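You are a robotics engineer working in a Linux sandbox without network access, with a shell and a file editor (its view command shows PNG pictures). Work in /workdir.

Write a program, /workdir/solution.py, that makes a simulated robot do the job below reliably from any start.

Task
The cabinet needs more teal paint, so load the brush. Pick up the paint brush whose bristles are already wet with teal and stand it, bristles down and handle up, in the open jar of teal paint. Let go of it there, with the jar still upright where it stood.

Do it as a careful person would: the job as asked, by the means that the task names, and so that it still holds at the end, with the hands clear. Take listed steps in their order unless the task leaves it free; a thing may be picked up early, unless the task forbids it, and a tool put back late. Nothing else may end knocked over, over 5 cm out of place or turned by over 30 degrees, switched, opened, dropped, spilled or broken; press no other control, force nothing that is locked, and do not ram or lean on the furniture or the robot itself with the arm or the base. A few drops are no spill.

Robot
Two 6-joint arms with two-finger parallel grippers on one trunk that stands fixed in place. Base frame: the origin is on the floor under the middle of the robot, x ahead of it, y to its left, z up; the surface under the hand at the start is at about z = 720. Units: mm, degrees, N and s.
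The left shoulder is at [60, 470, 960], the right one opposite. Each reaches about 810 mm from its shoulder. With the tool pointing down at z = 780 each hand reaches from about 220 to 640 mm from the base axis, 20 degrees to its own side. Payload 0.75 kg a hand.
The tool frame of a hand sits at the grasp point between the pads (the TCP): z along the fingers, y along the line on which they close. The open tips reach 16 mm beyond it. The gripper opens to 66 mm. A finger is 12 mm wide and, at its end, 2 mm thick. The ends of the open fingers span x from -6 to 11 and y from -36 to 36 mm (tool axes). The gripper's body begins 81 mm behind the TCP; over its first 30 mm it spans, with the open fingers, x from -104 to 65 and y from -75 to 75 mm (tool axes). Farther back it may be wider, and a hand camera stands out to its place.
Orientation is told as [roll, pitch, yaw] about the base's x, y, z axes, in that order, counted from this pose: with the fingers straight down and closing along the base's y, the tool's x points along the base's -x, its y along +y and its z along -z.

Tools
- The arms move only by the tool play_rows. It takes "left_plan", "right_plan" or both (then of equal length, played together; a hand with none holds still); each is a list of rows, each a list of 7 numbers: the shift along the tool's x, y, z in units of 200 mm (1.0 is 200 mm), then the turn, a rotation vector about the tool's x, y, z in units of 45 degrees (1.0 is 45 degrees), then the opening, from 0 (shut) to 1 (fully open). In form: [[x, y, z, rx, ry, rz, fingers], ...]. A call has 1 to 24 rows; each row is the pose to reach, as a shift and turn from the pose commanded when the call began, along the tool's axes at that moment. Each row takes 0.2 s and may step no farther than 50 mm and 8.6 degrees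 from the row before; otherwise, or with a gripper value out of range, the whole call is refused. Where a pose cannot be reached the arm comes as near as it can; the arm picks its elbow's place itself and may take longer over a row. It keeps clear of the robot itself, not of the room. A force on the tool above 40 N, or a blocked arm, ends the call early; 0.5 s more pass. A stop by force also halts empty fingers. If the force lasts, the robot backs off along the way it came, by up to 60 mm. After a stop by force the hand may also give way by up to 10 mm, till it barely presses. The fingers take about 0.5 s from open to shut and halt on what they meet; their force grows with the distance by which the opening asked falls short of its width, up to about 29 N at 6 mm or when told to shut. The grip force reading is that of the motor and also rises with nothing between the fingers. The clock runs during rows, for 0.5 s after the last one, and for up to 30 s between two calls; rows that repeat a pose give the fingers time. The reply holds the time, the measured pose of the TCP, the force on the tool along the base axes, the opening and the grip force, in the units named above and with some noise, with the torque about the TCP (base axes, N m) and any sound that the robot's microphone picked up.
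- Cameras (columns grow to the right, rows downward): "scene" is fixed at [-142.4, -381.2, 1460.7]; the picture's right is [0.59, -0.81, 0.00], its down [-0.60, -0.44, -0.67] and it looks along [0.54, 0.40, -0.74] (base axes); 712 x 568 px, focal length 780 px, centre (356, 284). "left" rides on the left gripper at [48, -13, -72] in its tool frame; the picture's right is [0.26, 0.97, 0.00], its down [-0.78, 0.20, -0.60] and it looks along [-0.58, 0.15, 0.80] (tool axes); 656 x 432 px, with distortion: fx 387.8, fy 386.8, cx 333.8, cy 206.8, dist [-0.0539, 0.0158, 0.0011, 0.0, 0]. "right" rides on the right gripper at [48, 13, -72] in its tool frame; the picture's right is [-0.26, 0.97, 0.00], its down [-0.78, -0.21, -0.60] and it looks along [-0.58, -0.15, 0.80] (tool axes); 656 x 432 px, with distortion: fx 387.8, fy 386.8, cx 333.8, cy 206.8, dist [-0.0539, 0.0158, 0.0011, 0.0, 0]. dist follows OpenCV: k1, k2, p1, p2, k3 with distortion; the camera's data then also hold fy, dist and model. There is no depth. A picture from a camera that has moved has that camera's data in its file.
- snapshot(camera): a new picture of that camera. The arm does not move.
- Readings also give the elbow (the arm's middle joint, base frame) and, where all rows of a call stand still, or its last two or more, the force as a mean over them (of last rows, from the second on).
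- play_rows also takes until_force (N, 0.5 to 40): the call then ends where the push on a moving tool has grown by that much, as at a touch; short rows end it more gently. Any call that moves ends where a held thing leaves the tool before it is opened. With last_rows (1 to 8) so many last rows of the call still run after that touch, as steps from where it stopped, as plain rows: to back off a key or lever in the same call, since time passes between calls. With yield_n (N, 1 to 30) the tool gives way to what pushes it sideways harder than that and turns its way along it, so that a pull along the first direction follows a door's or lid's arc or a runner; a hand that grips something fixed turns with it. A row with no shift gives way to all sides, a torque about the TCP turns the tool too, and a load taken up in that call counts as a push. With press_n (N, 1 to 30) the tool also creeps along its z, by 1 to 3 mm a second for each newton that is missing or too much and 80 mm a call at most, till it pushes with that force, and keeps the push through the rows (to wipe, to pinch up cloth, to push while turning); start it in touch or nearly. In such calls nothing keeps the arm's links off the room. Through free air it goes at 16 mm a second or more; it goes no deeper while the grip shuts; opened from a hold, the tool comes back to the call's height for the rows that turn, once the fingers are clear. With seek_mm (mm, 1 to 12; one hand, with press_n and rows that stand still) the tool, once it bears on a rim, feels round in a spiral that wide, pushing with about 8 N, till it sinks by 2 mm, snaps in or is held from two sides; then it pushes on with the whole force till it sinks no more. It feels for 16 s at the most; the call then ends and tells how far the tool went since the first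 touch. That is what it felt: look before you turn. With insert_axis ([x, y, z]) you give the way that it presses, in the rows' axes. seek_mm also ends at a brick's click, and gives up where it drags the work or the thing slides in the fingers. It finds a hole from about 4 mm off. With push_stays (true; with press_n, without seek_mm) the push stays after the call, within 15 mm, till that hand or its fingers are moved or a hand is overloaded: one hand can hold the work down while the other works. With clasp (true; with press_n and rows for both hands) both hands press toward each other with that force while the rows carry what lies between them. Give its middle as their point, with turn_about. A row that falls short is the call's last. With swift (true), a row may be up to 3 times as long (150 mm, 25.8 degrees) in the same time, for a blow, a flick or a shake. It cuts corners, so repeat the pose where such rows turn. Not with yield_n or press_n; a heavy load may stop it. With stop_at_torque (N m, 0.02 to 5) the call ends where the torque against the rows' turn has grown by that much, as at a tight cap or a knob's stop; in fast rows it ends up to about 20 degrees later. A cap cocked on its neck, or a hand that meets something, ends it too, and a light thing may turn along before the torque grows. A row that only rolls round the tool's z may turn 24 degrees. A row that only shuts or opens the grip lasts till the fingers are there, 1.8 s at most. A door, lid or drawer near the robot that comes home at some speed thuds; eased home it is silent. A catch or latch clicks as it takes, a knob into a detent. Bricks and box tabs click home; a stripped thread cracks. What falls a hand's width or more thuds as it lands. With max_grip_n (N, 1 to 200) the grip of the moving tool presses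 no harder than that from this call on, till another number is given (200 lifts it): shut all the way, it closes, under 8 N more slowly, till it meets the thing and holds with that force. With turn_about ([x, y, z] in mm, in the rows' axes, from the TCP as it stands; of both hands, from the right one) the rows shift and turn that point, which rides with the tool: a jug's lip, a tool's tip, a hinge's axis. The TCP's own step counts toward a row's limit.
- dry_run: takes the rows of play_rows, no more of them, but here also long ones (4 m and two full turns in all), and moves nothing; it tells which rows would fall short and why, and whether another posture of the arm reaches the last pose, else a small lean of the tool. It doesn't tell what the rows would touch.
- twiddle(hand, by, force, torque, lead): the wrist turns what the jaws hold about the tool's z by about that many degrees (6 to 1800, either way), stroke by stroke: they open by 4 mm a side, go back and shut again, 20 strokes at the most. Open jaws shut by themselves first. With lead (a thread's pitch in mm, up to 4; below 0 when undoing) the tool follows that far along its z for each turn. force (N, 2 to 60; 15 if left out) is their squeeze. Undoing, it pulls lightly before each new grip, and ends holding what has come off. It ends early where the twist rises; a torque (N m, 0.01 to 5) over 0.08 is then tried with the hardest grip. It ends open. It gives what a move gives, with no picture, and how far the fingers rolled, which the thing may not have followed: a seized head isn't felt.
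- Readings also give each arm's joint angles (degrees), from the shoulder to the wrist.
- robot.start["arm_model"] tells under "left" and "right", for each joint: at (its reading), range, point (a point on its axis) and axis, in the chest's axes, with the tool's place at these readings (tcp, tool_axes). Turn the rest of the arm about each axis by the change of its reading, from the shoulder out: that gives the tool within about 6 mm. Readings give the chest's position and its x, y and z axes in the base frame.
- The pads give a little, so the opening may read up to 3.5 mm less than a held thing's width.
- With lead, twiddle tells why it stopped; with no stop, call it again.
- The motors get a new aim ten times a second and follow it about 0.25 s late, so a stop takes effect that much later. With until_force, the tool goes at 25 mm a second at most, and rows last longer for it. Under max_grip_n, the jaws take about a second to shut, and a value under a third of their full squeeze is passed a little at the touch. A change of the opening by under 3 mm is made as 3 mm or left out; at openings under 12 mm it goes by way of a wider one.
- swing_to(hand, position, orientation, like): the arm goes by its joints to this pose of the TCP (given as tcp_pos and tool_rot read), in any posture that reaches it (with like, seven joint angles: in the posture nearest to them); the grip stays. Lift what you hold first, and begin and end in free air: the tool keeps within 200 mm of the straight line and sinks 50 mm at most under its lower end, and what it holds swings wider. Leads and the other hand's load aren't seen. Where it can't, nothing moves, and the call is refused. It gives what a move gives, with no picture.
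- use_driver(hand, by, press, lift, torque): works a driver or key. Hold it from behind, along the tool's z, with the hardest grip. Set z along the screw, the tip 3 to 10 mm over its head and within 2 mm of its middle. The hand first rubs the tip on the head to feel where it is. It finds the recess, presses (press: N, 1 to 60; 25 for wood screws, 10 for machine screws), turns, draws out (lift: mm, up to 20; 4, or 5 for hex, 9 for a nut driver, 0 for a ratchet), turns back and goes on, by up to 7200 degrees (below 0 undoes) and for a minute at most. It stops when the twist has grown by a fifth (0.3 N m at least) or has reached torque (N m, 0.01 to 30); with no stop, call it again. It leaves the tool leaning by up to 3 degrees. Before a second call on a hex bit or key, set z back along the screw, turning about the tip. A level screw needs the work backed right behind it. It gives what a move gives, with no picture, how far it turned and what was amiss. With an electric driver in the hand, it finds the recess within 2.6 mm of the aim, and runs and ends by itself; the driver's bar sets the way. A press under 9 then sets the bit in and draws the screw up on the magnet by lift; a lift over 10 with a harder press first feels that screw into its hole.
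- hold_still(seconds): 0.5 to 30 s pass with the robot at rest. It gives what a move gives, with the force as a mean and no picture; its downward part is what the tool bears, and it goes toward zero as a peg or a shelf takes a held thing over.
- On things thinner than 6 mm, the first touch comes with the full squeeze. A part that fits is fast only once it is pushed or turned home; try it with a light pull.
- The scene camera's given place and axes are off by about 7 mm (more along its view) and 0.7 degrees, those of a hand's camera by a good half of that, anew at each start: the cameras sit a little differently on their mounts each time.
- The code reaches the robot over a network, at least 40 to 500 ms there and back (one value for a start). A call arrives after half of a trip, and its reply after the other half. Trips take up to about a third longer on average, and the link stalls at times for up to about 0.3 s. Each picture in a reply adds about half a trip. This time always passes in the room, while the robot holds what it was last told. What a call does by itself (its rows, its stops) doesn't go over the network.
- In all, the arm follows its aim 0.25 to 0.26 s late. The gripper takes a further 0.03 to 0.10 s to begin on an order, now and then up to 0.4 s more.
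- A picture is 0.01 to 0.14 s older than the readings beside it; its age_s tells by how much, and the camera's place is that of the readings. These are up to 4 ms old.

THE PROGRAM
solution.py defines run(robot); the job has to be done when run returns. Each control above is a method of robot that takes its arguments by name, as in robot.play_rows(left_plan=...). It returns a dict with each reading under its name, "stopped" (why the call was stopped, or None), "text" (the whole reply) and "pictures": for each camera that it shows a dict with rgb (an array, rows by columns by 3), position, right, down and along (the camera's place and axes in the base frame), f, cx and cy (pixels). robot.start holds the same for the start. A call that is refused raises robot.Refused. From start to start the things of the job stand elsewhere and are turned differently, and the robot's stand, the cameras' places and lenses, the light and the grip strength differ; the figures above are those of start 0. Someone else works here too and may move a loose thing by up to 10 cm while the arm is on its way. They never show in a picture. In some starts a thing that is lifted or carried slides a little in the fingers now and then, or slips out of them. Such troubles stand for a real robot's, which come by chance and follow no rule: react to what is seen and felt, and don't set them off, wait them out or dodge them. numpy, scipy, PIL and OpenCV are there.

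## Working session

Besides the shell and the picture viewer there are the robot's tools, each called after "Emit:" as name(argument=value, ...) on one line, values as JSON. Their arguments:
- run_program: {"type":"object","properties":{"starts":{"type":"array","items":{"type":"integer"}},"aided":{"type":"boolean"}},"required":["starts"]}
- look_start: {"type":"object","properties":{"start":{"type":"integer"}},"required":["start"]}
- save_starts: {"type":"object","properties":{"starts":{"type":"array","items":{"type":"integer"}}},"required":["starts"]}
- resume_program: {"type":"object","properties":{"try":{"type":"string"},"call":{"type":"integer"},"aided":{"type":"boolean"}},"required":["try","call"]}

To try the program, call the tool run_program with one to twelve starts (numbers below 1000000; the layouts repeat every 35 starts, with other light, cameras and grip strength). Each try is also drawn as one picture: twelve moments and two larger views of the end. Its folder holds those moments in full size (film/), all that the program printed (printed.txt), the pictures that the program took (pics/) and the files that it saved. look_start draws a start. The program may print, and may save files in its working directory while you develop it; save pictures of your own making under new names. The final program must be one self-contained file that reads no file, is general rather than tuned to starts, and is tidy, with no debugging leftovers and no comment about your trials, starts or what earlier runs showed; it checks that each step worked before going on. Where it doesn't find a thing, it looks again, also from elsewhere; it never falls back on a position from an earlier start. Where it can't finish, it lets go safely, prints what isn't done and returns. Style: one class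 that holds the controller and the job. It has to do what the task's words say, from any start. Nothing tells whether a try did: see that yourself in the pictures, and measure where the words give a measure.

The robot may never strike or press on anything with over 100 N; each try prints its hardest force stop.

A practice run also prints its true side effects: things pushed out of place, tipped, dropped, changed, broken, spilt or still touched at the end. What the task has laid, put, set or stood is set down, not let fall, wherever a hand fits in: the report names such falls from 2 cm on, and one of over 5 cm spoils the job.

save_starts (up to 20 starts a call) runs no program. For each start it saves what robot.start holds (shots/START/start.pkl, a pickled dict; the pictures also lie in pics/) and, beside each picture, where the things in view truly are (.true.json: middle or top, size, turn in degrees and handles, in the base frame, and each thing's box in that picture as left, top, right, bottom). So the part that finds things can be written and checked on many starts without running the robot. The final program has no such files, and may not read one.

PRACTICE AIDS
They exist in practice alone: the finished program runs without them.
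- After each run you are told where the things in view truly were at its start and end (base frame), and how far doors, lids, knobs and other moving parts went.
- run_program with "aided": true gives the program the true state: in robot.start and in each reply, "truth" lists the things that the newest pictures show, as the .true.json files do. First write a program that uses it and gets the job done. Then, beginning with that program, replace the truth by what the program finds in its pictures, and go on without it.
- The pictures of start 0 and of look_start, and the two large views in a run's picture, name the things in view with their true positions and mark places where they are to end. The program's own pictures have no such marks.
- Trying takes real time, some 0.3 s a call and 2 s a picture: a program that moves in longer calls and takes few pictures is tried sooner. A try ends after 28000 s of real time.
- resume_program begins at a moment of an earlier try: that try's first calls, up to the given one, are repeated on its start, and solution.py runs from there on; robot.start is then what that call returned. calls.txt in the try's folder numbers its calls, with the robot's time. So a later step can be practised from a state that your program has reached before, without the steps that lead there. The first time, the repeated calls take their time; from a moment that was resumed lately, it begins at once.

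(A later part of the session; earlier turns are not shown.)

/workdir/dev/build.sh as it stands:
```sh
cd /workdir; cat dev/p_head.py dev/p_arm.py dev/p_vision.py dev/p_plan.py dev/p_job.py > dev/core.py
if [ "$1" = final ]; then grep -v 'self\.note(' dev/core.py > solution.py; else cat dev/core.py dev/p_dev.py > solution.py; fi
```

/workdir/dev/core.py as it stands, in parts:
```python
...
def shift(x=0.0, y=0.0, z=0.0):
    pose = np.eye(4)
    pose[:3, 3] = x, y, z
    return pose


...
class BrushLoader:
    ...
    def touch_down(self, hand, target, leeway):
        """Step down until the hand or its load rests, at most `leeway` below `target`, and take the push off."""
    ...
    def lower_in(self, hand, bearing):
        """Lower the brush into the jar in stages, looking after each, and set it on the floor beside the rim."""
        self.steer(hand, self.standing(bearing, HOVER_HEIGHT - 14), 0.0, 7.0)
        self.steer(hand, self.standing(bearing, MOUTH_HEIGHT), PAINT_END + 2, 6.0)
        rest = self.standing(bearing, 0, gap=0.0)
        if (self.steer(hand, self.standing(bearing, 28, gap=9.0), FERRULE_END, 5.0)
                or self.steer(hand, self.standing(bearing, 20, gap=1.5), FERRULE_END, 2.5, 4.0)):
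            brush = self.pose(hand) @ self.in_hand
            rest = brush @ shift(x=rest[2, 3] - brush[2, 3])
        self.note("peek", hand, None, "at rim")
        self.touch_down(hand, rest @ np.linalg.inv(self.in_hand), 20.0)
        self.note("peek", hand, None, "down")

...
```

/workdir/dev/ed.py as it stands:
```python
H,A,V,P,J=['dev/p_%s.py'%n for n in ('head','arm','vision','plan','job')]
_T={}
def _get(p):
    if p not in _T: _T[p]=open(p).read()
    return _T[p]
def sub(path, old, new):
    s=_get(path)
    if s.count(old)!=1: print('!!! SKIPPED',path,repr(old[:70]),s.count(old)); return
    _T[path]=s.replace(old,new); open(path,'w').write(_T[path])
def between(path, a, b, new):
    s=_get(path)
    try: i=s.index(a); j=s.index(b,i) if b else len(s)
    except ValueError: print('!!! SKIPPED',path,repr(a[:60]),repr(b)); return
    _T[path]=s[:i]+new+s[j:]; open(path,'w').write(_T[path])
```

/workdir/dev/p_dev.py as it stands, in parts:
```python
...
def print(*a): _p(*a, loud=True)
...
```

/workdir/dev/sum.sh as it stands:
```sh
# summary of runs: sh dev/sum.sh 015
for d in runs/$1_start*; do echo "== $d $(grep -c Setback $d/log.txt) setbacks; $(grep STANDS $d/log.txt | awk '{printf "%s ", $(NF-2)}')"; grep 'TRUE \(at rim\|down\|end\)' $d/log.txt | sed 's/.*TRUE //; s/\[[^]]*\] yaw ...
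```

Emit:
run_program(starts=[1050,1086,1122,1158,1194,1230,1266,1302,1338,1374,1410,1446], aided=false)

```text
start 1050: the program ran to its end; ended at 101 s after 59 calls; force stops 0; side effects: none; picture: runs/033_start1050/film.png
truly, at the start (base frame, mm): wet paint brush middle [369.0, -6.0, 727.0], turned 30.0 degrees; teal paint jar middle [306.0, -229.0, 764.0], turned 160.0 degrees; teal paint jar lid middle [475.0, -312.0, 727.0], turned -90.0 degrees; used stir stick middle [440.0, 193.0, 722.0], turned -85.0 degrees; black rag middle [470.0, -457.0, 734.0], its own corners [[495.0, -451.0, 721.0], [501.0, -396.0, 721.0], [393.0, -424.0, 721.0], [474.0, -555.0, 721.0]], 42% lying open
truly, at the end (base frame, mm): wet paint brush middle [280.0, -200.0, 822.0], turned -49.0 degrees; teal paint jar middle [306.0, -229.0, 764.0], turned 161.0 degrees; black rag middle [470.0, -457.0, 734.0], its own corners [[495.0, -451.0, 721.0], [501.0, -396.0, 721.0], [393.0, -424.0, 721.0], [474.0, -555.0, 721.0]], 42% lying open; teal paint jar lid middle [475.0, -312.0, 727.0], turned -90.0 degrees; coral paint jar middle [459.0, -639.0, 754.0], turned -50.0 degrees; water mister trigger middle [690.0, 369.0, 900.0], turned to -0.0 degrees (shut 0.0, open 20.0); pink rag middle [556.0, -498.0, 734.0], its own corners [[552.0, -523.0, 721.0], [498.0, -535.0, 721.0], [516.0, -424.0, 721.0], [654.0, -493.0, 721.0]], 42% lying open
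truly, parts that move: water mister trigger turns from 0 (shut) to 20 (open) degrees: -0 at the start, -0 to -0 on the way, -0 at the end
Done: the brush stands in the jar.

start 1086: the program ran to its end; ended at 128 s after 91 calls; force stops 0; side effects: none; picture: runs/033_start1086/film.png
truly, at the start (base frame, mm): wet paint brush middle [324.0, 95.0, 727.0], turned 123.0 degrees; teal paint jar middle [394.0, -77.0, 764.0], turned 88.0 degrees; teal paint jar lid middle [475.0, -197.0, 727.0], turned -90.0 degrees; used stir stick middle [440.0, 308.0, 722.0], turned -85.0 degrees; sanding block middle [550.0, 338.0, 735.0], turned -75.0 degrees; black rag middle [470.0, -357.0, 734.0], its own corners [[495.0, -351.0, 721.0], [501.0, -296.0, 721.0], [393.0, -324.0, 721.0], [474.0, -455.0, 721.0]], 42% lying open; narrow paint brush middle [642.0, 110.0, 725.0], turned -94.0 degrees
truly, at the end (base frame, mm): wet paint brush middle [428.0, -96.0, 822.0], turned 150.0 degrees; teal paint jar middle [394.0, -77.0, 764.0], turned 88.0 degrees; coral paint jar middle [459.0, -539.0, 754.0], turned -50.0 degrees; black rag middle [470.0, -357.0, 734.0], its own corners [[495.0, -351.0, 721.0], [501.0, -296.0, 721.0], [393.0, -324.0, 721.0], [474.0, -455.0, 721.0]], 42% lying open; pink rag middle [556.0, -398.0, 734.0], its own corners [[552.0, -423.0, 721.0], [498.0, -435.0, 721.0], [516.0, -324.0, 721.0], [654.0, -393.0, 721.0]], 42% lying open
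truly, parts that move: mirror door turns from 0 (shut) to 120 (open) degrees: 0 at the start, 0 to 0 on the way, 0 at the end
Setback: the brush slipped out of the fingers.
Done: the brush stands in the jar.

start 1122: the program ran to its end; ended at 75 s after 58 calls; force stops 0; side effects: none; picture: runs/033_start1122/film.png
truly, at the start (base frame, mm): wet paint brush middle [306.0, 146.0, 727.0], turned 142.0 degrees; teal paint jar middle [374.0, -73.0, 764.0], turned 87.0 degrees; teal paint jar lid middle [475.0, -205.0, 727.0], turned -90.0 degrees; used stir stick middle [440.0, 300.0, 722.0], turned -85.0 degrees; sanding block middle [550.0, 330.0, 735.0], turned -75.0 degrees
truly, at the end (base frame, mm): wet paint brush middle [402.0, -81.0, 838.0], turned 161.0 degrees; teal paint jar middle [375.0, -73.0, 764.0], turned 87.0 degrees; black rag middle [470.0, -457.0, 734.0], its own corners [[495.0, -451.0, 721.0], [501.0, -396.0, 721.0], [393.0, -424.0, 721.0], [474.0, -555.0, 721.0]], 42% lying open; used stir stick middle [440.0, 300.0, 722.0], turned -85.0 degrees; sanding block middle [550.0, 330.0, 735.0], turned -75.0 degrees; coral paint jar middle [459.0, -639.0, 754.0], turned -50.0 degrees; pink rag middle [556.0, -498.0, 734.0], its own corners [[552.0, -523.0, 721.0], [498.0, -535.0, 721.0], [516.0, -424.0, 721.0], [654.0, -493.0, 721.0]], 42% lying open
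truly, parts that move: mirror door turns from 0 (shut) to 120 (open) degrees: 0 at the start, 0 to 0 on the way, 0 at the end; water mister trigger turns from 0 (shut) to 20 (open) degrees: -0 at the start, -0 to -0 on the way, -0 at the end
Done: the brush stands in the jar.

start 1158: the program ran to its end; ended at 82 s after 63 calls; force stops 0; side effects: none; picture: runs/033_start1158/film.png
truly, at the start (base frame, mm): wet paint brush middle [405.0, 143.0, 727.0], turned -50.0 degrees; teal paint jar middle [271.0, -41.0, 764.0], turned -125.0 degrees; used stir stick middle [446.0, 380.0, 722.0], turned -85.0 degrees; teal paint jar lid middle [481.0, -125.0, 727.0], turned -90.0 degrees; narrow paint brush middle [648.0, 182.0, 725.0], turned -94.0 degrees; sanding block middle [556.0, 410.0, 735.0], turned -75.0 degrees; wide paint brush middle [717.0, 182.0, 728.0], turned -82.0 degrees
truly, at the end (base frame, mm): wet paint brush middle [248.0, -72.0, 822.0], turned 55.0 degrees; teal paint jar middle [271.0, -41.0, 764.0], turned -125.0 degrees; used stir stick middle [446.0, 380.0, 722.0], turned -85.0 degrees; black rag middle [520.0, -407.0, 734.0], its own corners [[545.0, -401.0, 721.0], [551.0, -346.0, 721.0], [443.0, -374.0, 721.0], [524.0, -505.0, 721.0]], 42% lying open; coral paint jar middle [509.0, -589.0, 754.0], turned -50.0 degrees; sanding block middle [556.0, 410.0, 735.0], turned -75.0 degrees
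Done: the brush stands in the jar.

start 1194: the program ran to its end; ended at 90 s after 63 calls; force stops 0; side effects: none; picture: runs/033_start1194/film.png
truly, at the start (base frame, mm): wet paint brush middle [365.0, 156.0, 727.0], turned -57.0 degrees; teal paint jar middle [392.0, -134.0, 764.0], turned -9.0 degrees; teal paint jar lid middle [538.0, -75.0, 727.0], turned -90.0 degrees
truly, at the end (base frame, mm): wet paint brush middle [423.0, -158.0, 822.0], turned 142.0 degrees; teal paint jar middle [392.0, -134.0, 764.0], turned -9.0 degrees; used stir stick middle [503.0, 430.0, 722.0], turned -85.0 degrees
Done: the brush stands in the jar.

start 1230: the program ran to its end; ended at 83 s after 61 calls; force stops 0; side effects: none; picture: runs/033_start1230/film.png
truly, at the start (base frame, mm): wet paint brush middle [322.0, 49.0, 727.0], turned 91.0 degrees; teal paint jar middle [440.0, -98.0, 764.0], turned -86.0 degrees; teal paint jar lid middle [564.0, -75.0, 727.0], turned -90.0 degrees
truly, at the end (base frame, mm): wet paint brush middle [468.0, -112.0, 838.0], turned 154.0 degrees; teal paint jar middle [440.0, -98.0, 764.0], turned -86.0 degrees; used stir stick middle [529.0, 430.0, 722.0], turned -85.0 degrees
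Done: the brush stands in the jar.

start 1266: the program ran to its end; ended at 117 s after 69 calls; force stops 0; side effects: none; picture: runs/033_start1266/film.png
truly, at the start (base frame, mm): wet paint brush middle [306.0, 210.0, 727.0], turned -24.0 degrees; teal paint jar middle [250.0, -113.0, 764.0], turned 8.0 degrees; teal paint jar lid middle [476.0, -175.0, 727.0], turned -90.0 degrees; used stir stick middle [441.0, 330.0, 722.0], turned -85.0 degrees
truly, at the end (base frame, mm): wet paint brush middle [226.0, -146.0, 825.0], turned 54.0 degrees; teal paint jar middle [250.0, -114.0, 764.0], turned 7.0 degrees; used stir stick middle [441.0, 330.0, 722.0], turned -85.0 degrees; black rag middle [520.0, -457.0, 734.0], its own corners [[545.0, -451.0, 721.0], [551.0, -396.0, 721.0], [443.0, -424.0, 721.0], [524.0, -555.0, 721.0]], 42% lying open
Done: the brush stands in the jar.

start 1302: the program ran to its end; ended at 114 s after 75 calls; force stops 0; side effects: none; picture: runs/033_start1302/film.png
truly, at the start (base frame, mm): wet paint brush middle [323.0, 68.0, 727.0], turned -170.0 degrees; teal paint jar middle [410.0, -93.0, 764.0], turned 5.0 degrees; teal paint jar lid middle [575.0, -114.0, 727.0], turned -90.0 degrees; black rag middle [570.0, -307.0, 734.0], its own corners [[595.0, -301.0, 721.0], [601.0, -246.0, 721.0], [493.0, -274.0, 721.0], [574.0, -405.0, 721.0]], 42% lying open; used stir stick middle [540.0, 391.0, 722.0], turned -85.0 degrees
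truly, at the end (base frame, mm): wet paint brush middle [437.0, -108.0, 838.0], turned 148.0 degrees; teal paint jar middle [412.0, -93.0, 764.0], turned 4.0 degrees; coral paint jar middle [559.0, -489.0, 754.0], turned -50.0 degrees
truly, parts that move: mirror door turns from 0 (shut) to 120 (open) degrees: 0 at the start, 0 to 0 on the way, 0 at the end
Setback: the brush is not under the hand.
Done: the brush stands in the jar.

start 1338: the program ran to its end; ended at 136 s after 80 calls; force stops 0; side effects: none; picture: runs/033_start1338/film.png
truly, at the start (base frame, mm): wet paint brush middle [396.0, 118.0, 727.0], turned 50.0 degrees; teal paint jar middle [345.0, -63.0, 764.0], turned 66.0 degrees; teal paint jar lid middle [475.0, -66.0, 727.0], turned -90.0 degrees; black rag middle [470.0, -407.0, 734.0], its own corners [[495.0, -401.0, 721.0], [501.0, -346.0, 721.0], [393.0, -374.0, 721.0], [474.0, -505.0, 721.0]], 42% lying open
truly, at the end (base frame, mm): wet paint brush middle [328.0, -102.0, 823.0], turned 67.0 degrees; teal paint jar middle [344.0, -65.0, 764.0], turned 68.0 degrees; black rag middle [470.0, -407.0, 734.0], its own corners [[495.0, -401.0, 721.0], [501.0, -346.0, 721.0], [393.0, -374.0, 721.0], [474.0, -505.0, 721.0]], 42% lying open; coral paint jar middle [459.0, -589.0, 754.0], turned -50.0 degrees; pink rag middle [556.0, -448.0, 734.0], its own corners [[552.0, -473.0, 721.0], [498.0, -485.0, 721.0], [516.0, -374.0, 721.0], [654.0, -443.0, 721.0]], 42% lying open
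truly, parts that move: water mister trigger turns from 0 (shut) to 20 (open) degrees: -0 at the start, -0 to -0 on the way, -0 at the end
Setback: the brush is not under the hand.
Done: the brush stands in the jar.

start 1374: the program ran to its end; ended at 157 s after 108 calls; force stops 0; side effects: none; picture: runs/033_start1374/film.png
truly, at the start (base frame, mm): wet paint brush middle [306.0, 227.0, 727.0], turned -96.0 degrees; teal paint jar middle [370.0, -106.0, 764.0], turned -3.0 degrees; teal paint jar lid middle [525.0, -165.0, 727.0], turned -90.0 degrees; used stir stick middle [490.0, 340.0, 722.0], turned -85.0 degrees; sanding block middle [600.0, 370.0, 735.0], turned -75.0 degrees
truly, at the end (base frame, mm): wet paint brush middle [410.0, -113.0, 823.0], turned 174.0 degrees; teal paint jar middle [370.0, -108.0, 764.0], turned -1.0 degrees; used stir stick middle [490.0, 340.0, 722.0], turned -85.0 degrees; black rag middle [520.0, -407.0, 734.0], its own corners [[545.0, -401.0, 721.0], [551.0, -346.0, 721.0], [443.0, -374.0, 721.0], [524.0, -505.0, 721.0]], 42% lying open; coral paint jar middle [509.0, -589.0, 754.0], turned -50.0 degrees
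truly, parts that move: mirror door turns from 0 (shut) to 120 (open) degrees: 0 at the start, 0 to 0 on the way, 0 at the end
Setback: the brush slipped out of the fingers.
Setback: the brush slipped out of the fingers.
Done: the brush stands in the jar.

start 1410: the program ran to its end; ended at 86 s after 66 calls; force stops 0; side effects: none; picture: runs/033_start1410/film.png
truly, at the start (base frame, mm): wet paint brush middle [301.0, 206.0, 727.0], turned -64.0 degrees; teal paint jar middle [250.0, -83.0, 764.0], turned -79.0 degrees; teal paint jar lid middle [389.0, -75.0, 727.0], turned -90.0 degrees; used stir stick middle [354.0, 430.0, 722.0], turned -85.0 degrees; narrow paint brush middle [556.0, 232.0, 725.0], turned -94.0 degrees; sanding block middle [464.0, 460.0, 735.0], turned -75.0 degrees; black rag middle [520.0, -357.0, 734.0], its own corners [[545.0, -351.0, 721.0], [551.0, -296.0, 721.0], [443.0, -324.0, 721.0], [524.0, -455.0, 721.0]], 42% lying open
truly, at the end (base frame, mm): wet paint brush middle [235.0, -109.0, 838.0], turned 61.0 degrees; teal paint jar middle [250.0, -83.0, 764.0], turned -79.0 degrees; used stir stick middle [354.0, 430.0, 722.0], turned -85.0 degrees; coral paint jar middle [509.0, -539.0, 754.0], turned -50.0 degrees; black rag middle [520.0, -357.0, 734.0], its own corners [[545.0, -351.0, 721.0], [551.0, -296.0, 721.0], [443.0, -324.0, 721.0], [524.0, -455.0, 721.0]], 42% lying open
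truly, parts that move: mirror door turns from 0 (shut) to 120 (open) degrees: 0 at the start, 0 to 0 on the way, 0 at the end
Done: the brush stands in the jar.

start 1446: the program ran to its end; ended at 93 s after 62 calls; force stops 0; side effects: none; picture: runs/033_start1446/film.png
truly, at the start (base frame, mm): wet paint brush middle [426.0, -104.0, 727.0], turned -165.0 degrees; teal paint jar middle [358.0, -286.0, 764.0], turned 23.0 degrees; black rag middle [520.0, -457.0, 734.0], its own corners [[545.0, -451.0, 721.0], [551.0, -396.0, 721.0], [443.0, -424.0, 721.0], [524.0, -555.0, 721.0]], 42% lying open; coral paint jar middle [509.0, -639.0, 754.0], turned -50.0 degrees; used stir stick middle [490.0, 221.0, 722.0], turned -85.0 degrees; teal paint jar lid middle [525.0, -284.0, 727.0], turned -90.0 degrees
truly, at the end (base frame, mm): wet paint brush middle [350.0, -246.0, 825.0], turned -79.0 degrees; teal paint jar middle [358.0, -286.0, 764.0], turned 23.0 degrees; black rag middle [520.0, -457.0, 734.0], its own corners [[545.0, -451.0, 721.0], [551.0, -396.0, 721.0], [443.0, -424.0, 721.0], [524.0, -555.0, 721.0]], 42% lying open; teal paint jar lid middle [525.0, -284.0, 727.0], turned -90.0 degrees; coral paint jar middle [509.0, -639.0, 754.0], turned -50.0 degrees
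truly, parts that move: mirror door turns from 0 (shut) to 120 (open) degrees: 0 at the start, 0 to 0 on the way, 0 at the end
Done: the brush stands in the jar.
```

```bash
cd /workdir; for d in runs/033_start*; do echo "$d $(grep STANDS $d/log.txt | sed 's/.*score//' | tr '\n' ';') | $(grep STAGE $d/log.txt | tail -1 | sed 's/.*STAGE//')"; done; sh dev/sum.sh 016; sh dev/sum.sh 017
```

```text
runs/033_start1050  0.94 lean 39; 0.94 lean 39; |  80.0 miss 1.0 tip-jar [-15.5  15.6  23.9] axis [ -5.   4. 100.] nudge [0. 0.]
runs/033_start1086  0.74 lean 33; 0.73 lean 36; |  80.0 miss 1.3 tip-jar [19.3 -9.9 24.3] axis [  5.  -3. 100.] nudge [0.2 0.4]
runs/033_start1122  0.94 lean 6; 0.94 lean 6; |  80.0 miss 1.1 tip-jar [20.6 -6.5 23.5] axis [  6.  -1. 100.] nudge [0.3 0. ]
runs/033_start1158  0.93 lean 39; 0.93 lean 39; |  80.0 miss 1.6 tip-jar [-15.2 -14.6  20.5] axis [ -4.  -4. 100.] nudge [ 0.6 -0.1]
runs/033_start1194  0.00 lean 0; 0.69 lean 39; |  80.0 miss 1.8 tip-jar [ 20.2 -10.3  22.9] axis [  4.  -3. 100.] nudge [0.1 0.1]
runs/033_start1230  0.73 lean 0; 0.73 lean 0; |  80.0 miss 1.1 tip-jar [ 17.8 -10.8  21.8] axis [  5.  -2. 100.] nudge [0.1 0.1]
runs/033_start1266  0.00 lean 0; 0.00 lean 0; 0.91 lean 36; |  80.0 miss 2.0 tip-jar [ -9.  -17.5  23.5] axis [ -5.  -6. 100.] nudge [0.1 0.3]
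runs/033_start1302  0.92 lean 3; 0.94 lean 3; |  80.0 miss 1.9 tip-jar [ 17.8 -12.4  22.7] axis [  6.  -2. 100.] nudge [-0.1 -0.1]
runs/033_start1338  0.58 lean 36; 0.93 lean 42; |  80.0 miss 2.2 tip-jar [-12.7 -17.8  23. ] axis [ -2.  -6. 100.] nudge [0.1 0.1]
runs/033_start1374  0.91 lean 42; 0.91 lean 42; |  80.0 miss 1.6 tip-jar [19.6 -6.6 22.2] axis [  6.  -1. 100.] nudge [ 0.5 -1.1]
runs/033_start1410  0.90 lean 6; 0.90 lean 6; |  80.0 miss 1.4 tip-jar [ -9.9 -19.4  23.2] axis [ -3.  -5. 100.] nudge [-0.  -0.2]
runs/033_start1446  0.90 lean 33; 0.90 lean 33; |  80.0 miss 0.9 tip-jar [-0.8 21.5 23.8] axis [  0.   6. 100.] nudge [-0.2  0.1]
== runs/016_start1 1 setbacks; 0.93 0.99 
at rim  101 tilt 87 z [743, 972] tip along 23.1 across -7.7 jar [394, -77, 764]
down  88 tilt 86 z [724, 952] tip along 23.1 across 0.1 jar [394, -77, 764]
end  88 tilt 86 z [724, 952] tip along 23.1 across 0.1 jar [394, -77, 764]
== runs/016_start13 0 setbacks; 0.99 0.92 
at rim  25 tilt 87 z [742, 971] tip along 20.6 across 9.7 jar [259, -72, 764]
down  37 tilt 87 z [725, 954] tip along 21.8 across 5.3 jar [257, -74, 764]
end  45 tilt 84 z [724, 952] tip along 19.9 across 0.7 jar [257, -74, 764]
== runs/016_start14 0 setbacks; 0.92 1.00 
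at rim  -176 tilt 85 z [743, 971] tip along 20.9 across -3.2 jar [414, -48, 764]
down  171 tilt 82 z [723, 952] tip along 16.1 across 3 jar [414, -48, 764]
end  177 tilt 51 z [729, 915] tip along -32.7 across 0 jar [414, -48, 764]
== runs/016_start16 0 setbacks; 0.81 0.92 
at rim  41 tilt 86 z [744, 973] tip along 21.4 across 6.3 jar [238, -124, 764]
down  45 tilt 84 z [724, 953] tip along 19.2 across 5.7 jar [238, -124, 764]
end  58 tilt 51 z [729, 914] tip along -33.2 across 0.5 jar [238, -124, 764]
== runs/016_start17 0 setbacks; 0.96 0.98 
at rim  59 tilt 87 z [741, 970] tip along 22.2 across 7.6 jar [369, -103, 764]
down  64 tilt 86 z [724, 953] tip along 22.1 across 4.6 jar [370, -104, 764]
end  77 tilt 85 z [724, 952] tip along 21.1 across -1 jar [370, -104, 764]
== runs/016_start18 1 setbacks; 0.88 1.00 
at rim  -162 tilt 86 z [745, 974] tip along 21.5 across -0.1 jar [572, 12, 764]
down  -159 tilt 84 z [724, 952] tip along 17.1 across -2.6 jar [573, 11, 764]
end  -172 tilt 51 z [728, 915] tip along -32.3 across 0.5 jar [572, 11, 764]
== runs/016_start20 0 setbacks; 0.90 0.96 
at rim  -49 tilt 85 z [746, 974] tip along 18.9 across 2.7 jar [258, -237, 764]
down  -52 tilt 84 z [723, 952] tip along 18.3 across 3 jar [258, -237, 764]
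end  -43 tilt 51 z [729, 914] tip along -32.8 across 0.8 jar [258, -237, 764]
== runs/016_start22 0 setbacks; 0.94 1.00 
at rim  -86 tilt 87 z [739, 968] tip along 19.5 across -8.8 jar [554, -42, 764]
down  -102 tilt 87 z [724, 952] tip along 23.1 across -2 jar [555, -41, 764]
end  -104 tilt 85 z [724, 952] tip along 21.1 across -0.5 jar [555, -41, 764]
== runs/016_start23 2 setbacks; 0.77 1.00 
at rim  141 tilt 87 z [742, 971] tip along 21 across 6.4 jar [364, -237, 764]
down  153 tilt 85 z [724, 952] tip along 18.7 across -1.1 jar [364, -237, 764]
end  154 tilt 51 z [729, 915] tip along -32.4 across -0.8 jar [364, -237, 764]
== runs/016_start3 1 setbacks; 0.95 0.94 
at rim  9 tilt 87 z [740, 971] tip along 13.7 across 22.2 jar [270, -46, 764]
down  13 tilt 87 z [724, 954] tip along 12.5 across 22.4 jar [269, -49, 764]
end  62 tilt 51 z [730, 915] tip along -32.8 across -0.8 jar [270, -49, 764]
== runs/017_start2 1 setbacks; 0.94 0.94 
at rim  165 tilt 86 z [744, 972] tip along 21.4 across -1.4 jar [374, -73, 764]
down  164 tilt 86 z [724, 952] tip along 21.2 across 0 jar [376, -74, 764]
end  162 tilt 86 z [724, 952] tip along 21.1 across 1 jar [376, -74, 764]
== runs/017_start24 1 setbacks; 0.90 0.96 
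at rim  39 tilt 86 z [743, 972] tip along 21.1 across 0.9 jar [265, -43, 764]
down  39 tilt 86 z [724, 952] tip along 22.2 across 3.9 jar [265, -43, 764]
end  46 tilt 85 z [724, 952] tip along 21.2 across 0.9 jar [265, -43, 764]
== runs/017_start25 0 setbacks; 0.93 1.00 
at rim  -38 tilt 87 z [745, 974] tip along 21.5 across -2.7 jar [343, -134, 764]
down  -44 tilt 87 z [724, 952] tip along 23 across 0.2 jar [343, -134, 764]
end  -44 tilt 86 z [724, 952] tip along 21 across 0.2 jar [343, -134, 764]
== runs/017_start27 0 setbacks; 0.93 0.88 
at rim  158 tilt 86 z [742, 971] tip along 20.5 across -3.6 jar [350, -126, 764]
down  156 tilt 87 z [724, 952] tip along 22.5 across -4.9 jar [353, -126, 764]
end  144 tilt 53 z [722, 913] tip along -32 across 0.6 jar [353, -126, 764]
== runs/017_start28 4 setbacks; 0.64 0.08 0.66 
end  -104 tilt 180 z [719, 734] tip along 122.7 across -117.4 jar [461, -87, 764]
== runs/017_start29 0 setbacks; 0.94 1.00 
at rim  134 tilt 87 z [745, 974] tip along 23.2 across -7.3 jar [343, -214, 764]
down  120 tilt 84 z [724, 952] tip along 16.7 across -0.4 jar [343, -214, 764]
end  113 tilt 51 z [729, 915] tip along -32.4 across 0.7 jar [343, -214, 764]
== runs/017_start30 0 setbacks; 0.61 0.96 
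at rim  -178 tilt 87 z [742, 970] tip along 23 across -1 jar [366, -25, 764]
down  178 tilt 86 z [724, 952] tip along 20 across 2 jar [370, -25, 764]
end  177 tilt 51 z [729, 915] tip along -32.7 across 1 jar [370, -25, 764]
== runs/017_start32 0 setbacks; 0.89 0.93 
at rim  153 tilt 88 z [743, 971] tip along 23.3 across 6 jar [386, 31, 764]
down  154 tilt 85 z [723, 952] tip along 17.9 across 6.9 jar [386, 31, 764]
end  173 tilt 51 z [730, 915] tip along -32.4 across -0.2 jar [386, 31, 764]
== runs/017_start34 0 setbacks; 0.93 1.00 
at rim  168 tilt 86 z [744, 973] tip along 21.3 across -3 jar [349, -96, 764]
down  167 tilt 86 z [724, 952] tip along 21.9 across -0.3 jar [350, -99, 764]
end  166 tilt 84 z [724, 952] tip along 19.9 across 0.7 jar [350, -99, 764]
== runs/017_start6 5 setbacks; 0.63 1.00 
at rim  118 tilt 84 z [746, 978] tip along 16.4 across -12.8 jar [253, -120, 764]
down  112 tilt 83 z [723, 954] tip along 12.1 across -10.5 jar [256, -126, 764]
end  101 tilt 52 z [727, 914] tip along -32.3 across 0.8 jar [256, -126, 764]
```

View /workdir/runs/033_start1050/film.png

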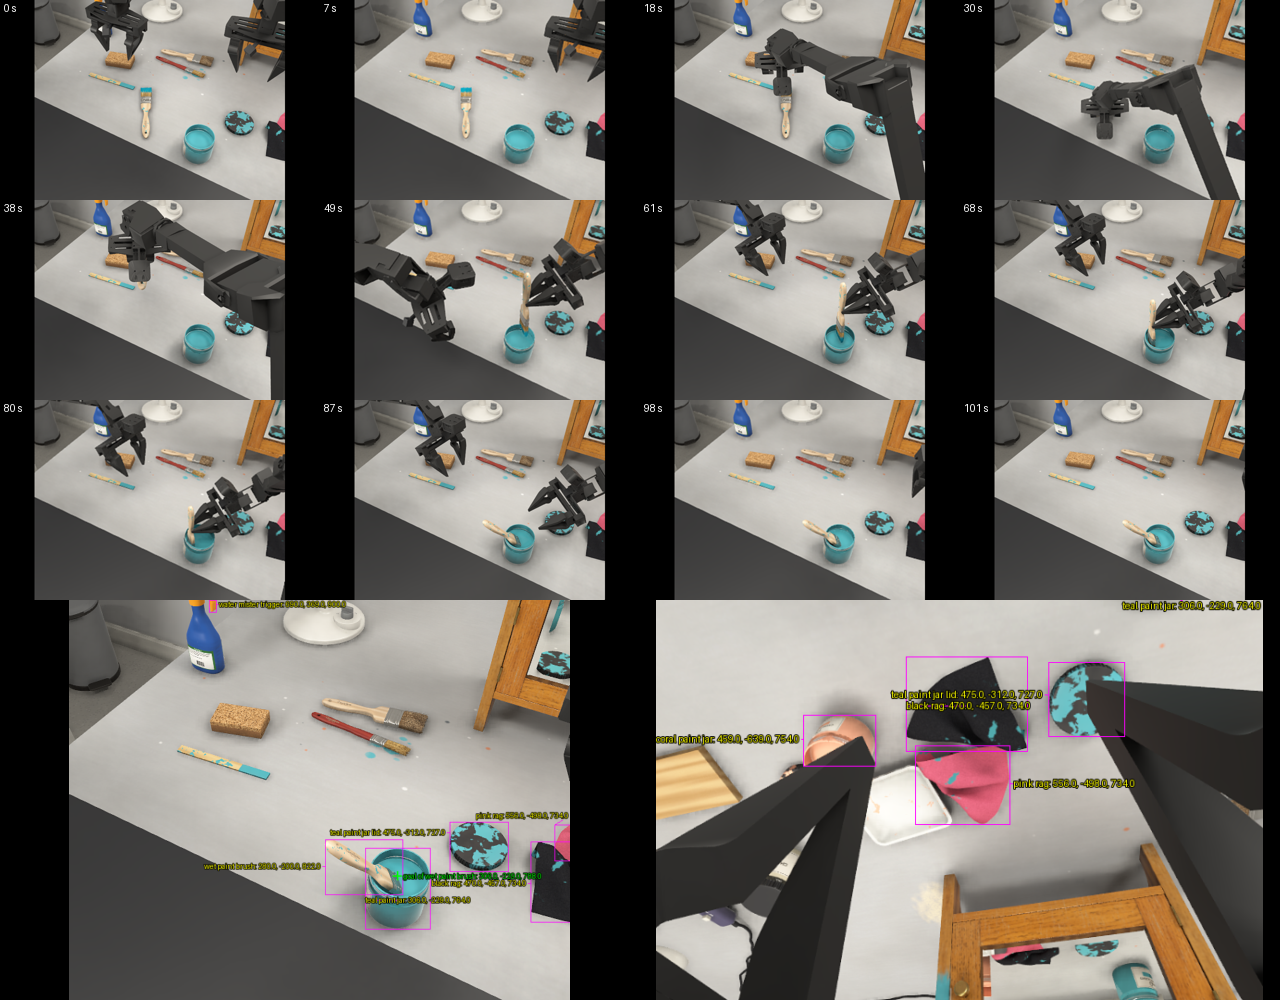

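```bash
cd /workdir; for r in 016_start14 016_start18 017_start29 017_start32 016_start17 017_start25; do echo "== $r"; awk '/at rim/{f=1} f{print} /released/{exit}' runs/$r/log.txt | cut -c1-140; done; cat dev/x_rel.py
```

```text
== 016_start14
    TRUE at rim [445.0, -49.0, 857.0] yaw -176.0 tilt 85 z [743.0, 971.0] tip along 20.9 across -3.2 jar [414.0, -48.0, 764.0]
  67.0 mv l n1 to [438. -56. 882.] err [0.6 0.9 0.8] 0.5d F [-8.4, 24.3, 6.3] op 16.2  
  68.0 mv l n1 to [438. -56. 879.] err [ 0.6 -0.6  1.6] 0.2d F [1.0, -5.6, 3.7] op 16.2  
  69.1 mv l n1 to [438. -56. 876.] err [-0.1 -0.3 -0.5] 0.3d F [1.8, -4.0, 4.1] op 16.2  
  70.2 mv l n1 to [438. -56. 872.] err [-0.3  0.2 -1.8] 0.1d F [-7.0, 19.5, 5.2] op 16.2  
  71.3 mv l n1 to [438. -56. 868.] err [-0.2  0.1  1.3] 0.1d F [-7.6, 20.7, 6.8] op 16.2  
  72.3 mv l n1 to [438. -56. 866.] err [ 0.4 -0.3  2.1] 0.3d F [-8.6, 20.6, 7.9] op 16.2  
  73.5 mv l n1 to [438. -56. 865.] err [ 0.8 -0.5  2.9] 0.7d F [-9.6, 23.6, 9.3] op 16.2  
  74.5 mv l n0 to [438. -56. 867.] err [ 0.9 -1.   1.4] 0.2d F [-7.6, 18.0, 4.4] op 16.2  
    TRUE down [446.0, -50.0, 838.0] yaw 171.0 tilt 82 z [723.0, 952.0] tip along 16.1 across 3.0 jar [414.0, -48.0, 764.0]
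    TRUE released [453.0, -50.0, 822.0] yaw 177.0 tilt 51 z [729.0, 915.0] tip along -32.7 across 0.0 jar [414.0, -48.0, 764.0]
== 016_start18
    TRUE at rim [600.0, 21.0, 859.0] yaw -162.0 tilt 86 z [745.0, 974.0] tip along 21.5 across -0.1 jar [572.0, 12.0, 764.0]
  92.1 mv r n1 to [603.  10. 881.] err [-0.1  0.  -4.4] 0.3d F [-8.5, -10.5, 4.2] op 16.1  
  93.0 mv r n1 to [603.  10. 872.] err [0.  0.1 2.1] 0.2d F [-1.6, 0.4, 4.5] op 15.8  
  94.1 mv r n1 to [603.  10. 870.] err [-0.1  0.1 -2.6] 0.4d F [-9.8, -12.7, 4.0] op 15.6  
  95.0 mv r n1 to [603.  10. 864.] err [-0.3  0.   1.3] 0.6d F [-14.5, -16.6, 7.4] op 15.8  
  96.0 mv r n1 to [603.  10. 862.] err [0.8 0.6 2.8] 0.9d F [6.4, 10.4, 6.8] op 15.6  
  96.9 mv r n1 to [603.  10. 862.] err [ 1.4 -0.3  2.7] 0.9d F [-16.7, -19.6, 8.2] op 15.6  
  97.9 mv r n0 to [603.  10. 863.] err [ 1.  -0.4  1.5] 1.3d F [-16.4, -22.2, 5.0] op 15.6  
    TRUE down [601.0, 19.0, 838.0] yaw -159.0 tilt 84 z [724.0, 952.0] tip along 17.1 across -2.6 jar [573.0, 11.0, 764.0]
    TRUE released [611.0, 17.0, 821.0] yaw -172.0 tilt 51 z [728.0, 915.0] tip along -32.3 across 0.5 jar [572.0, 11.0, 764.0]
== 017_start29
    TRUE at rim [358.0, -240.0, 859.0] yaw 134.0 tilt 87 z [745.0, 974.0] tip along 23.2 across -7.3 jar [343.0, -214.0, 764.0]
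  54.0 mv l n1 to [ 369. -213.  868.] err [-0.9 -0.4 -0.9] 0.5d F [-9.2, 26.4, 4.9] op 14.4  
  54.8 mv l n1 to [ 369. -213.  863.] err [-0.3 -0.2  0. ] 0.4d F [0.8, -3.0, 4.6] op 14.4  
  55.6 mv l n1 to [ 369. -213.  858.] err [ 0.5  0.7 -0.6] 0.4d F [0.5, -3.2, 5.6] op 14.4  
  56.4 mv l n1 to [ 369. -213.  855.] err [ 0.3 -0.5  0.2] 0.1d F [-10.6, 27.8, 3.6] op 14.4  
  57.2 mv l n1 to [ 369. -213.  852.] err [ 1.1 -0.1 -0.1] 0.3d F [1.7, -3.6, 5.5] op 14.4  
  58.0 mv l n1 to [ 369. -213.  849.] err [-0.3 -0.7  1.6] 0.4d F [-1.2, 7.5, 7.0] op 14.7  
  58.8 mv l n1 to [ 369. -213.  848.] err [-0.4 -0.3  3.2] 0.1d F [-4.5, 17.4, 6.5] op 14.7  
  59.6 mv l n0 to [ 369. -213.  851.] err [-0.8  0.4 -0.4] 0.6d F [-7.3, 21.9, 4.5] op 14.4  
    TRUE down [357.0, -239.0, 838.0] yaw 120.0 tilt 84 z [724.0, 952.0] tip along 16.7 across -0.4 jar [343.0, -214.0, 764.0]
    TRUE released [359.0, -250.0, 822.0] yaw 113.0 tilt 51 z [729.0, 915.0] tip along -32.4 across 0.7 jar [343.0, -214.0, 764.0]
== 017_start32
    TRUE at rim [413.0, 24.0, 857.0] yaw 153.0 tilt 88 z [743.0, 971.0] tip along 23.3 across 6.0 jar [386.0, 31.0, 764.0]
  63.9 mv l n1 to [399.  15. 886.] err [-0.4 -1.   0.7] 0.3d F [-0.4, -1.9, 5.6] op 16.1  
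  64.8 mv l n1 to [399.  15. 882.] err [-0.2 -0.1 -0.4] 0.1d F [-2.6, 3.8, 4.1] op 16.1  
  65.8 mv l n1 to [399.  15. 877.] err [-0.2  0.2  0.3] 0.3d F [-1.5, 1.6, 6.6] op 16.1  
  66.7 mv l n1 to [399.  15. 874.] err [ 0.3  0.2 -0.6] 0.1d F [-4.1, 8.0, 5.7] op 16.1  
  67.6 mv l n1 to [399.  15. 870.] err [0.6 0.9 0.2] 0.4d F [-5.3, 12.9, 6.5] op 16.1  
  68.5 mv l n1 to [399.  15. 868.] err [ 0.5 -0.8  2.8] 0.5d F [0.3, 0.5, 8.3] op 16.1  
  69.5 mv l n1 to [399.  15. 868.] err [ 0.7 -0.8  2.8] 0.7d F [-0.7, -2.7, 9.3] op 16.1  
  70.4 mv l n0 to [399.  15. 870.] err [1.2 0.1 0.3] 0.4d F [-2.2, -0.6, 3.8] op 16.1  
    TRUE down [414.0, 25.0, 838.0] yaw 154.0 tilt 85 z [723.0, 952.0] tip along 17.9 across 6.9 jar [386.0, 31.0, 764.0]
    TRUE released [425.0, 26.0, 822.0] yaw 173.0 tilt 51 z [730.0, 915.0] tip along -32.4 across -0.2 jar [386.0, 31.0, 764.0]
== 016_start17
    TRUE at rim [361.0, -131.0, 856.0] yaw 59.0 tilt 87 z [741.0, 970.0] tip along 22.2 across 7.6 jar [369.0, -103.0, 764.0]
  66.8 mv l n1 to [ 375. -117.  884.] err [0.6 0.  0.1] 0.2d F [-13.7, 17.2, 4.1] op 15.6  
  67.9 mv l n1 to [ 375. -117.  880.] err [-0.7  0.   1.5] 0.3d F [-7.8, 10.1, 5.0] op 15.6  
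  68.9 mv l n1 to [ 375. -117.  877.] err [-0.2 -0.2 -0.8] 0.3d F [-9.7, 11.8, 5.2] op 15.6  
  69.8 mv l n1 to [ 375. -117.  873.] err [ 0.4 -0.4  1.5] 0.3d F [-0.7, 2.4, 5.1] op 15.6  
  70.8 mv l n1 to [ 375. -117.  872.] err [ 0.6  0.4 -0.5] 0.1d F [7.3, -5.4, 5.7] op 15.6  
  71.7 mv l n1 to [ 375. -117.  868.] err [ 0.6 -0.1  3. ] 0.3d F [-9.9, 14.6, 5.9] op 15.6  
  72.7 mv l n1 to [ 375. -117.  868.] err [ 0.3 -0.5  3.1] 0.3d F [-12.4, 15.7, 8.0] op 15.6  
  73.8 mv l n0 to [ 375. -117.  869.] err [-0.  -0.8  2.6] 0.1d F [-9.6, 12.8, 5.0] op 15.6  
    TRUE down [361.0, -133.0, 838.0] yaw 64.0 tilt 86 z [724.0, 953.0] tip along 22.1 across 4.6 jar [370.0, -104.0, 764.0]
    TRUE released [362.0, -134.0, 838.0] yaw 77.0 tilt 85 z [724.0, 952.0] tip along 21.1 across -1.0 jar [370.0, -104.0, 764.0]
== 017_start25
    TRUE at rim [323.0, -115.0, 859.0] yaw -38.0 tilt 87 z [745.0, 974.0] tip along 21.5 across -2.7 jar [343.0, -134.0, 764.0]
  75.9 mv r n1 to [ 329. -124.  883.] err [-0.  -0.2  1.7] 0.3d F [-12.9, -7.8, 4.1] op 15.5  
  76.9 mv r n1 to [ 329. -124.  880.] err [-0.  -0.1 -1.7] 0.3d F [-14.0, -8.8, 5.8] op 15.5  
  77.8 mv r n1 to [ 329. -124.  874.] err [0.2 0.8 1. ] 0.2d F [-5.0, -3.7, 4.9] op 15.5  
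  78.8 mv r n1 to [ 329. -124.  872.] err [-0.4 -0.4 -0.1] 0.4d F [4.9, 2.3, 4.6] op 15.5  
  79.8 mv r n1 to [ 329. -124.  869.] err [ 0.5 -0.4 -1. ] 0.8d F [-15.3, -9.1, 3.3] op 15.5  
  80.8 mv r n1 to [ 329. -124.  865.] err [0.9 0.9 2.1] 0.3d F [0.2, -3.4, 8.6] op 15.5  
  81.8 mv r n1 to [ 329. -124.  864.] err [0.7 0.9 2.9] 0.4d F [3.1, 0.3, 9.2] op 15.5  
  82.7 mv r n1 to [ 329. -124.  864.] err [0.8 1.  3. ] 0.8d F [5.1, 1.8, 11.5] op 15.5  
  83.7 mv r n0 to [ 329. -124.  868.] err [ 0.4  0.5 -0.7] 0.6d F [-9.4, -4.7, 4.7] op 15.5  
    TRUE down [322.0, -114.0, 838.0] yaw -44.0 tilt 87 z [724.0, 952.0] tip along 23.0 across 0.2 jar [343.0, -134.0, 764.0]
    TRUE released [322.0, -114.0, 838.0] yaw -44.0 tilt 86 z [724.0, 952.0] tip along 21.0 across 0.2 jar [343.0, -134.0, 764.0]
import numpy as np
from scipy.spatial.transform import Rotation as R
def tr(robot,tag):
    rep=robot.snapshot(camera="right")
    T={t['name']:t for t in rep['truth']}
    t,j=T['wet paint brush'],T['teal paint jar']
    print(tag,t['centre'],t['yaw'],t['tilt'],t['foot_top_z'],j['centre'],j['yaw'])
def run(robot):
    s=robot.start
    rot=R.from_euler('xyz',s['left_tool_rot'],degrees=True).as_matrix()@np.diag([-1,1,-1])
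    out=np.array([0.81,-0.59,0]); up=np.array([0,0,1.]); side=np.cross(up,out)
    def mv(d,o=0.0,n=2,lean=0,**k):
        r=robot.play_rows(left_plan=[[*(np.array(d)@rot/200*f),*(side*lean@rot/45*f),o/66] for f in np.linspace(0,1,n+1)[1:]],**k)
        print('  ',r['left_tcp_pos'],r['left_tool_rot'],r['left_opening'],r['left_force']); return r
    mv(up*6,lean=-4,n=3); tr(robot,'turned')
    mv(-up*8,n=3); tr(robot,'down')
    mv(up*2,n=3); tr(robot,'eased')
    mv(up*0,19); tr(robot,"open")
    mv(up*0,40); tr(robot,"open")
```

```bash
cd /workdir; cat > dev/t_rim.py <<'EOF'
import glob,re,sys,numpy as np
np.set_printoptions(precision=1,suppress=True,linewidth=200)
num=lambda s:[float(x) for x in re.findall(r'-?\d+\.?\d*',s)]
rows=[]
for d in sorted(sum([glob.glob(f'runs/{r}_start*') for r in sys.argv[1:]],[])):
    try: L=open(d+'/log.txt').read().split('\n')
    except: continue
    i=[k for k,l in enumerate(L) if 'TRUE at rim' in l]
    if not i: continue
    i=i[-1]
    st=[l for l in L[:i] if 'STAGE' in l][-1]
    tip=num(st.split('tip-jar')[1].split('axis')[0]); ax=num(st.split('axis')[1].split('nudge')[0])
    def T(tag):
        l=[l for l in L[i:] if 'TRUE '+tag in l]
        if not l: return [np.nan]*5
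        n=num(l[0]); return [n[4],n[5],n[7],n[8],n[2]]
    a,b,c=T('at rim'),T('down'),T('end')
    mv=[l for l in L[:i] if ' mv ' in l][-1]
    print(d[5:].ljust(12),'z meas %.1f true %.0f'%(tip[2],a[4]-114-720),'| along meas %.1f true %.1f'%(np.hypot(*tip[:2]),a[2]),'| lean meas %.1f true %.0f'%(np.degrees(np.hypot(*ax[:2])/100),90-a[0]),'| down',b,'end',c[0])
EOF
python3 dev/t_rim.py 014 015 016 017 021 028 031 032
```

```text
014_start0   z meas 20.8 true 22 | along meas 22.1 true 22.2 | lean meas 3.2 true 3 | down [87.0, 724.0, 23.6, -3.0, 838.0] end 87.0
014_start12  z meas 20.2 true 23 | along meas 22.3 true 19.7 | lean meas 3.2 true 4 | down [85.0, 724.0, 19.1, -7.0, 838.0] end 51.0
014_start26  z meas 21.6 true 27 | along meas 20.6 true 22.9 | lean meas 3.7 true 4 | down [84.0, 724.0, 17.6, -5.7, 838.0] end 53.0
014_start31  z meas 19.8 true 19 | along meas 20.1 true 18.1 | lean meas 4.1 true 4 | down [86.0, 724.0, 21.0, -0.7, 838.0] end 85.0
014_start33  z meas 19.8 true 18 | along meas 20.4 true 19.5 | lean meas 3.6 true 3 | down [85.0, 724.0, 17.3, 9.2, 838.0] end 52.0
014_start4   z meas 19.8 true 20 | along meas 21.2 true 19.7 | lean meas 3.3 true 4 | down [85.0, 724.0, 19.7, 0.2, 838.0] end 52.0
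014_start5   z meas 21.1 true 21 | along meas 21.9 true 18.5 | lean meas 3.7 true 5 | down [84.0, 724.0, 18.9, 1.6, 838.0] end 51.0
014_start7   z meas 19.6 true 21 | along meas 21.8 true 20.8 | lean meas 3.6 true 4 | down [86.0, 724.0, 21.2, 0.0, 838.0] end 85.0
015_start10  z meas 20.8 true 22 | along meas 21.6 true 18.9 | lean meas 2.6 true 4 | down [84.0, 723.0, 16.9, -4.6, 838.0] end 52.0
015_start11  z meas 21.4 true 13 | along meas 22.1 true 18.2 | lean meas 2.4 true 3 | down [88.0, 724.0, 22.7, -3.3, 838.0] end 127.0
015_start15  z meas 19.1 true 21 | along meas 23.4 true 9.8 | lean meas 2.1 true 0 | down [89.0, 724.0, 24.7, -3.6, 838.0] end 53.0
015_start19  z meas 19.2 true 20 | along meas 24.3 true 22.5 | lean meas 2.1 true 3 | down [87.0, 724.0, 22.9, 5.8, 838.0] end 128.0
015_start21  z meas 16.5 true 12 | along meas 19.4 true 16.3 | lean meas 3.3 true 5 | down [82.0, 723.0, 14.7, 0.3, 838.0] end 52.0
015_start3   z meas 20.2 true 5 | along meas 21.6 true 14.2 | lean meas 1.6 true 3 | down [84.0, 724.0, 15.7, 6.4, 838.0] end 51.0
015_start8   z meas 20.6 true 23 | along meas 23.6 true 17.9 | lean meas 2.6 true 3 | down [85.0, 724.0, 18.1, 9.8, 838.0] end 51.0
015_start9   z meas 21.1 true 20 | along meas 22.7 true 21.4 | lean meas 2.1 true 3 | down [88.0, 724.0, 23.6, -3.2, 838.0] end 87.0
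016_start1   z meas 23.6 true 24 | along meas 21.7 true 23.1 | lean meas 3.5 true 3 | down [86.0, 724.0, 23.1, 0.1, 838.0] end 86.0
016_start13  z meas 24.7 true 22 | along meas 21.1 true 20.6 | lean meas 3.2 true 3 | down [87.0, 725.0, 21.8, 5.3, 839.0] end 84.0
016_start14  z meas 23.2 true 23 | along meas 21.5 true 20.9 | lean meas 3.5 true 5 | down [82.0, 723.0, 16.1, 3.0, 838.0] end 51.0
016_start16  z meas 24.5 true 25 | along meas 21.6 true 21.4 | lean meas 3.3 true 4 | down [84.0, 724.0, 19.2, 5.7, 838.0] end 51.0
016_start17  z meas 23.1 true 22 | along meas 22.3 true 22.2 | lean meas 3.1 true 3 | down [86.0, 724.0, 22.1, 4.6, 838.0] end 85.0
016_start18  z meas 25.3 true 25 | along meas 21.9 true 21.5 | lean meas 3.5 true 4 | down [84.0, 724.0, 17.1, -2.6, 838.0] end 51.0
016_start20  z meas 22.9 true 26 | along meas 21.3 true 18.9 | lean meas 3.3 true 5 | down [84.0, 723.0, 18.3, 3.0, 838.0] end 51.0
016_start22  z meas 21.2 true 20 | along meas 19.9 true 19.5 | lean meas 4.2 true 3 | down [87.0, 724.0, 23.1, -2.0, 838.0] end 85.0
016_start23  z meas 23.7 true 22 | along meas 22.5 true 21.0 | lean meas 3.3 true 3 | down [85.0, 724.0, 18.7, -1.1, 838.0] end 51.0
016_start3   z meas 22.9 true 21 | along meas 20.2 true 13.7 | lean meas 3.8 true 3 | down [87.0, 724.0, 12.5, 22.4, 839.0] end 51.0
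017_start2   z meas 24.5 true 24 | along meas 21.7 true 21.4 | lean meas 3.1 true 4 | down [86.0, 724.0, 21.2, 0.0, 838.0] end 86.0
017_start24  z meas 22.4 true 24 | along meas 20.3 true 21.1 | lean meas 4.1 true 4 | down [86.0, 724.0, 22.2, 3.9, 838.0] end 85.0
017_start25  z meas 22.9 true 25 | along meas 21.0 true 21.5 | lean meas 3.7 true 3 | down [87.0, 724.0, 23.0, 0.2, 838.0] end 86.0
017_start27  z meas 22.8 true 23 | along meas 21.1 true 20.5 | lean meas 3.8 true 4 | down [87.0, 724.0, 22.5, -4.9, 838.0] end 53.0
017_start29  z meas 24.6 true 25 | along meas 22.1 true 23.2 | lean meas 3.3 true 3 | down [84.0, 724.0, 16.7, -0.4, 838.0] end 51.0
017_start30  z meas 24.0 true 22 | along meas 20.9 true 23.0 | lean meas 3.5 true 3 | down [86.0, 724.0, 20.0, 2.0, 838.0] end 51.0
017_start32  z meas 23.2 true 23 | along meas 19.6 true 23.3 | lean meas 4.1 true 2 | down [85.0, 723.0, 17.9, 6.9, 838.0] end 51.0
017_start34  z meas 23.4 true 24 | along meas 21.8 true 21.3 | lean meas 3.5 true 4 | down [86.0, 724.0, 21.9, -0.3, 838.0] end 84.0
017_start6   z meas 24.6 true 28 | along meas 18.4 true 16.4 | lean meas 4.2 true 6 | down [83.0, 723.0, 12.1, -10.5, 839.0] end 52.0
021_start28  z meas 23.1 true 22 | along meas 21.0 true 19.7 | lean meas 3.3 true 5 | down [85.0, 724.0, 19.7, 0.2, 838.0] end 85.0
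021_start6   z meas 22.7 true 29 | along meas 20.2 true 1.9 | lean meas 3.8 true 6 | down [83.0, 723.0, 2.6, 19.1, 839.0] end 49.0
028_start28  z meas 23.4 true 22 | along meas 19.8 true 18.7 | lean meas 3.8 true 5 | down [85.0, 724.0, 18.9, 0.7, 838.0] end 84.0
031_start28  z meas 22.3 true 22 | along meas 22.1 true 30.2 | lean meas 3.3 true -2 | down [92.0, 724.0, 31.0, 6.7, 838.0] end 94.0
032_start28  z meas 23.8 true 22 | along meas 21.4 true 20.7 | lean meas 3.3 true 4 | down [83.0, 723.0, 16.5, 2.3, 837.0] end 51.0
```

```bash
cd /workdir; cp -r dev dev_033; cat > dev/tmp.py <<'EOF'
exec(open('dev/ed.py').read())
sub(J,'''        self.touch_down(hand, rest @ np.linalg.inv(self.in_hand), 20.0)''','''        self.touch_down(hand, shift(z=4) @ rest @ np.linalg.inv(self.in_hand), 0.0)''')
EOF
python3 dev/tmp.py; sh dev/build.sh; python3 -c "import solution"
```

```text
(no output)
```

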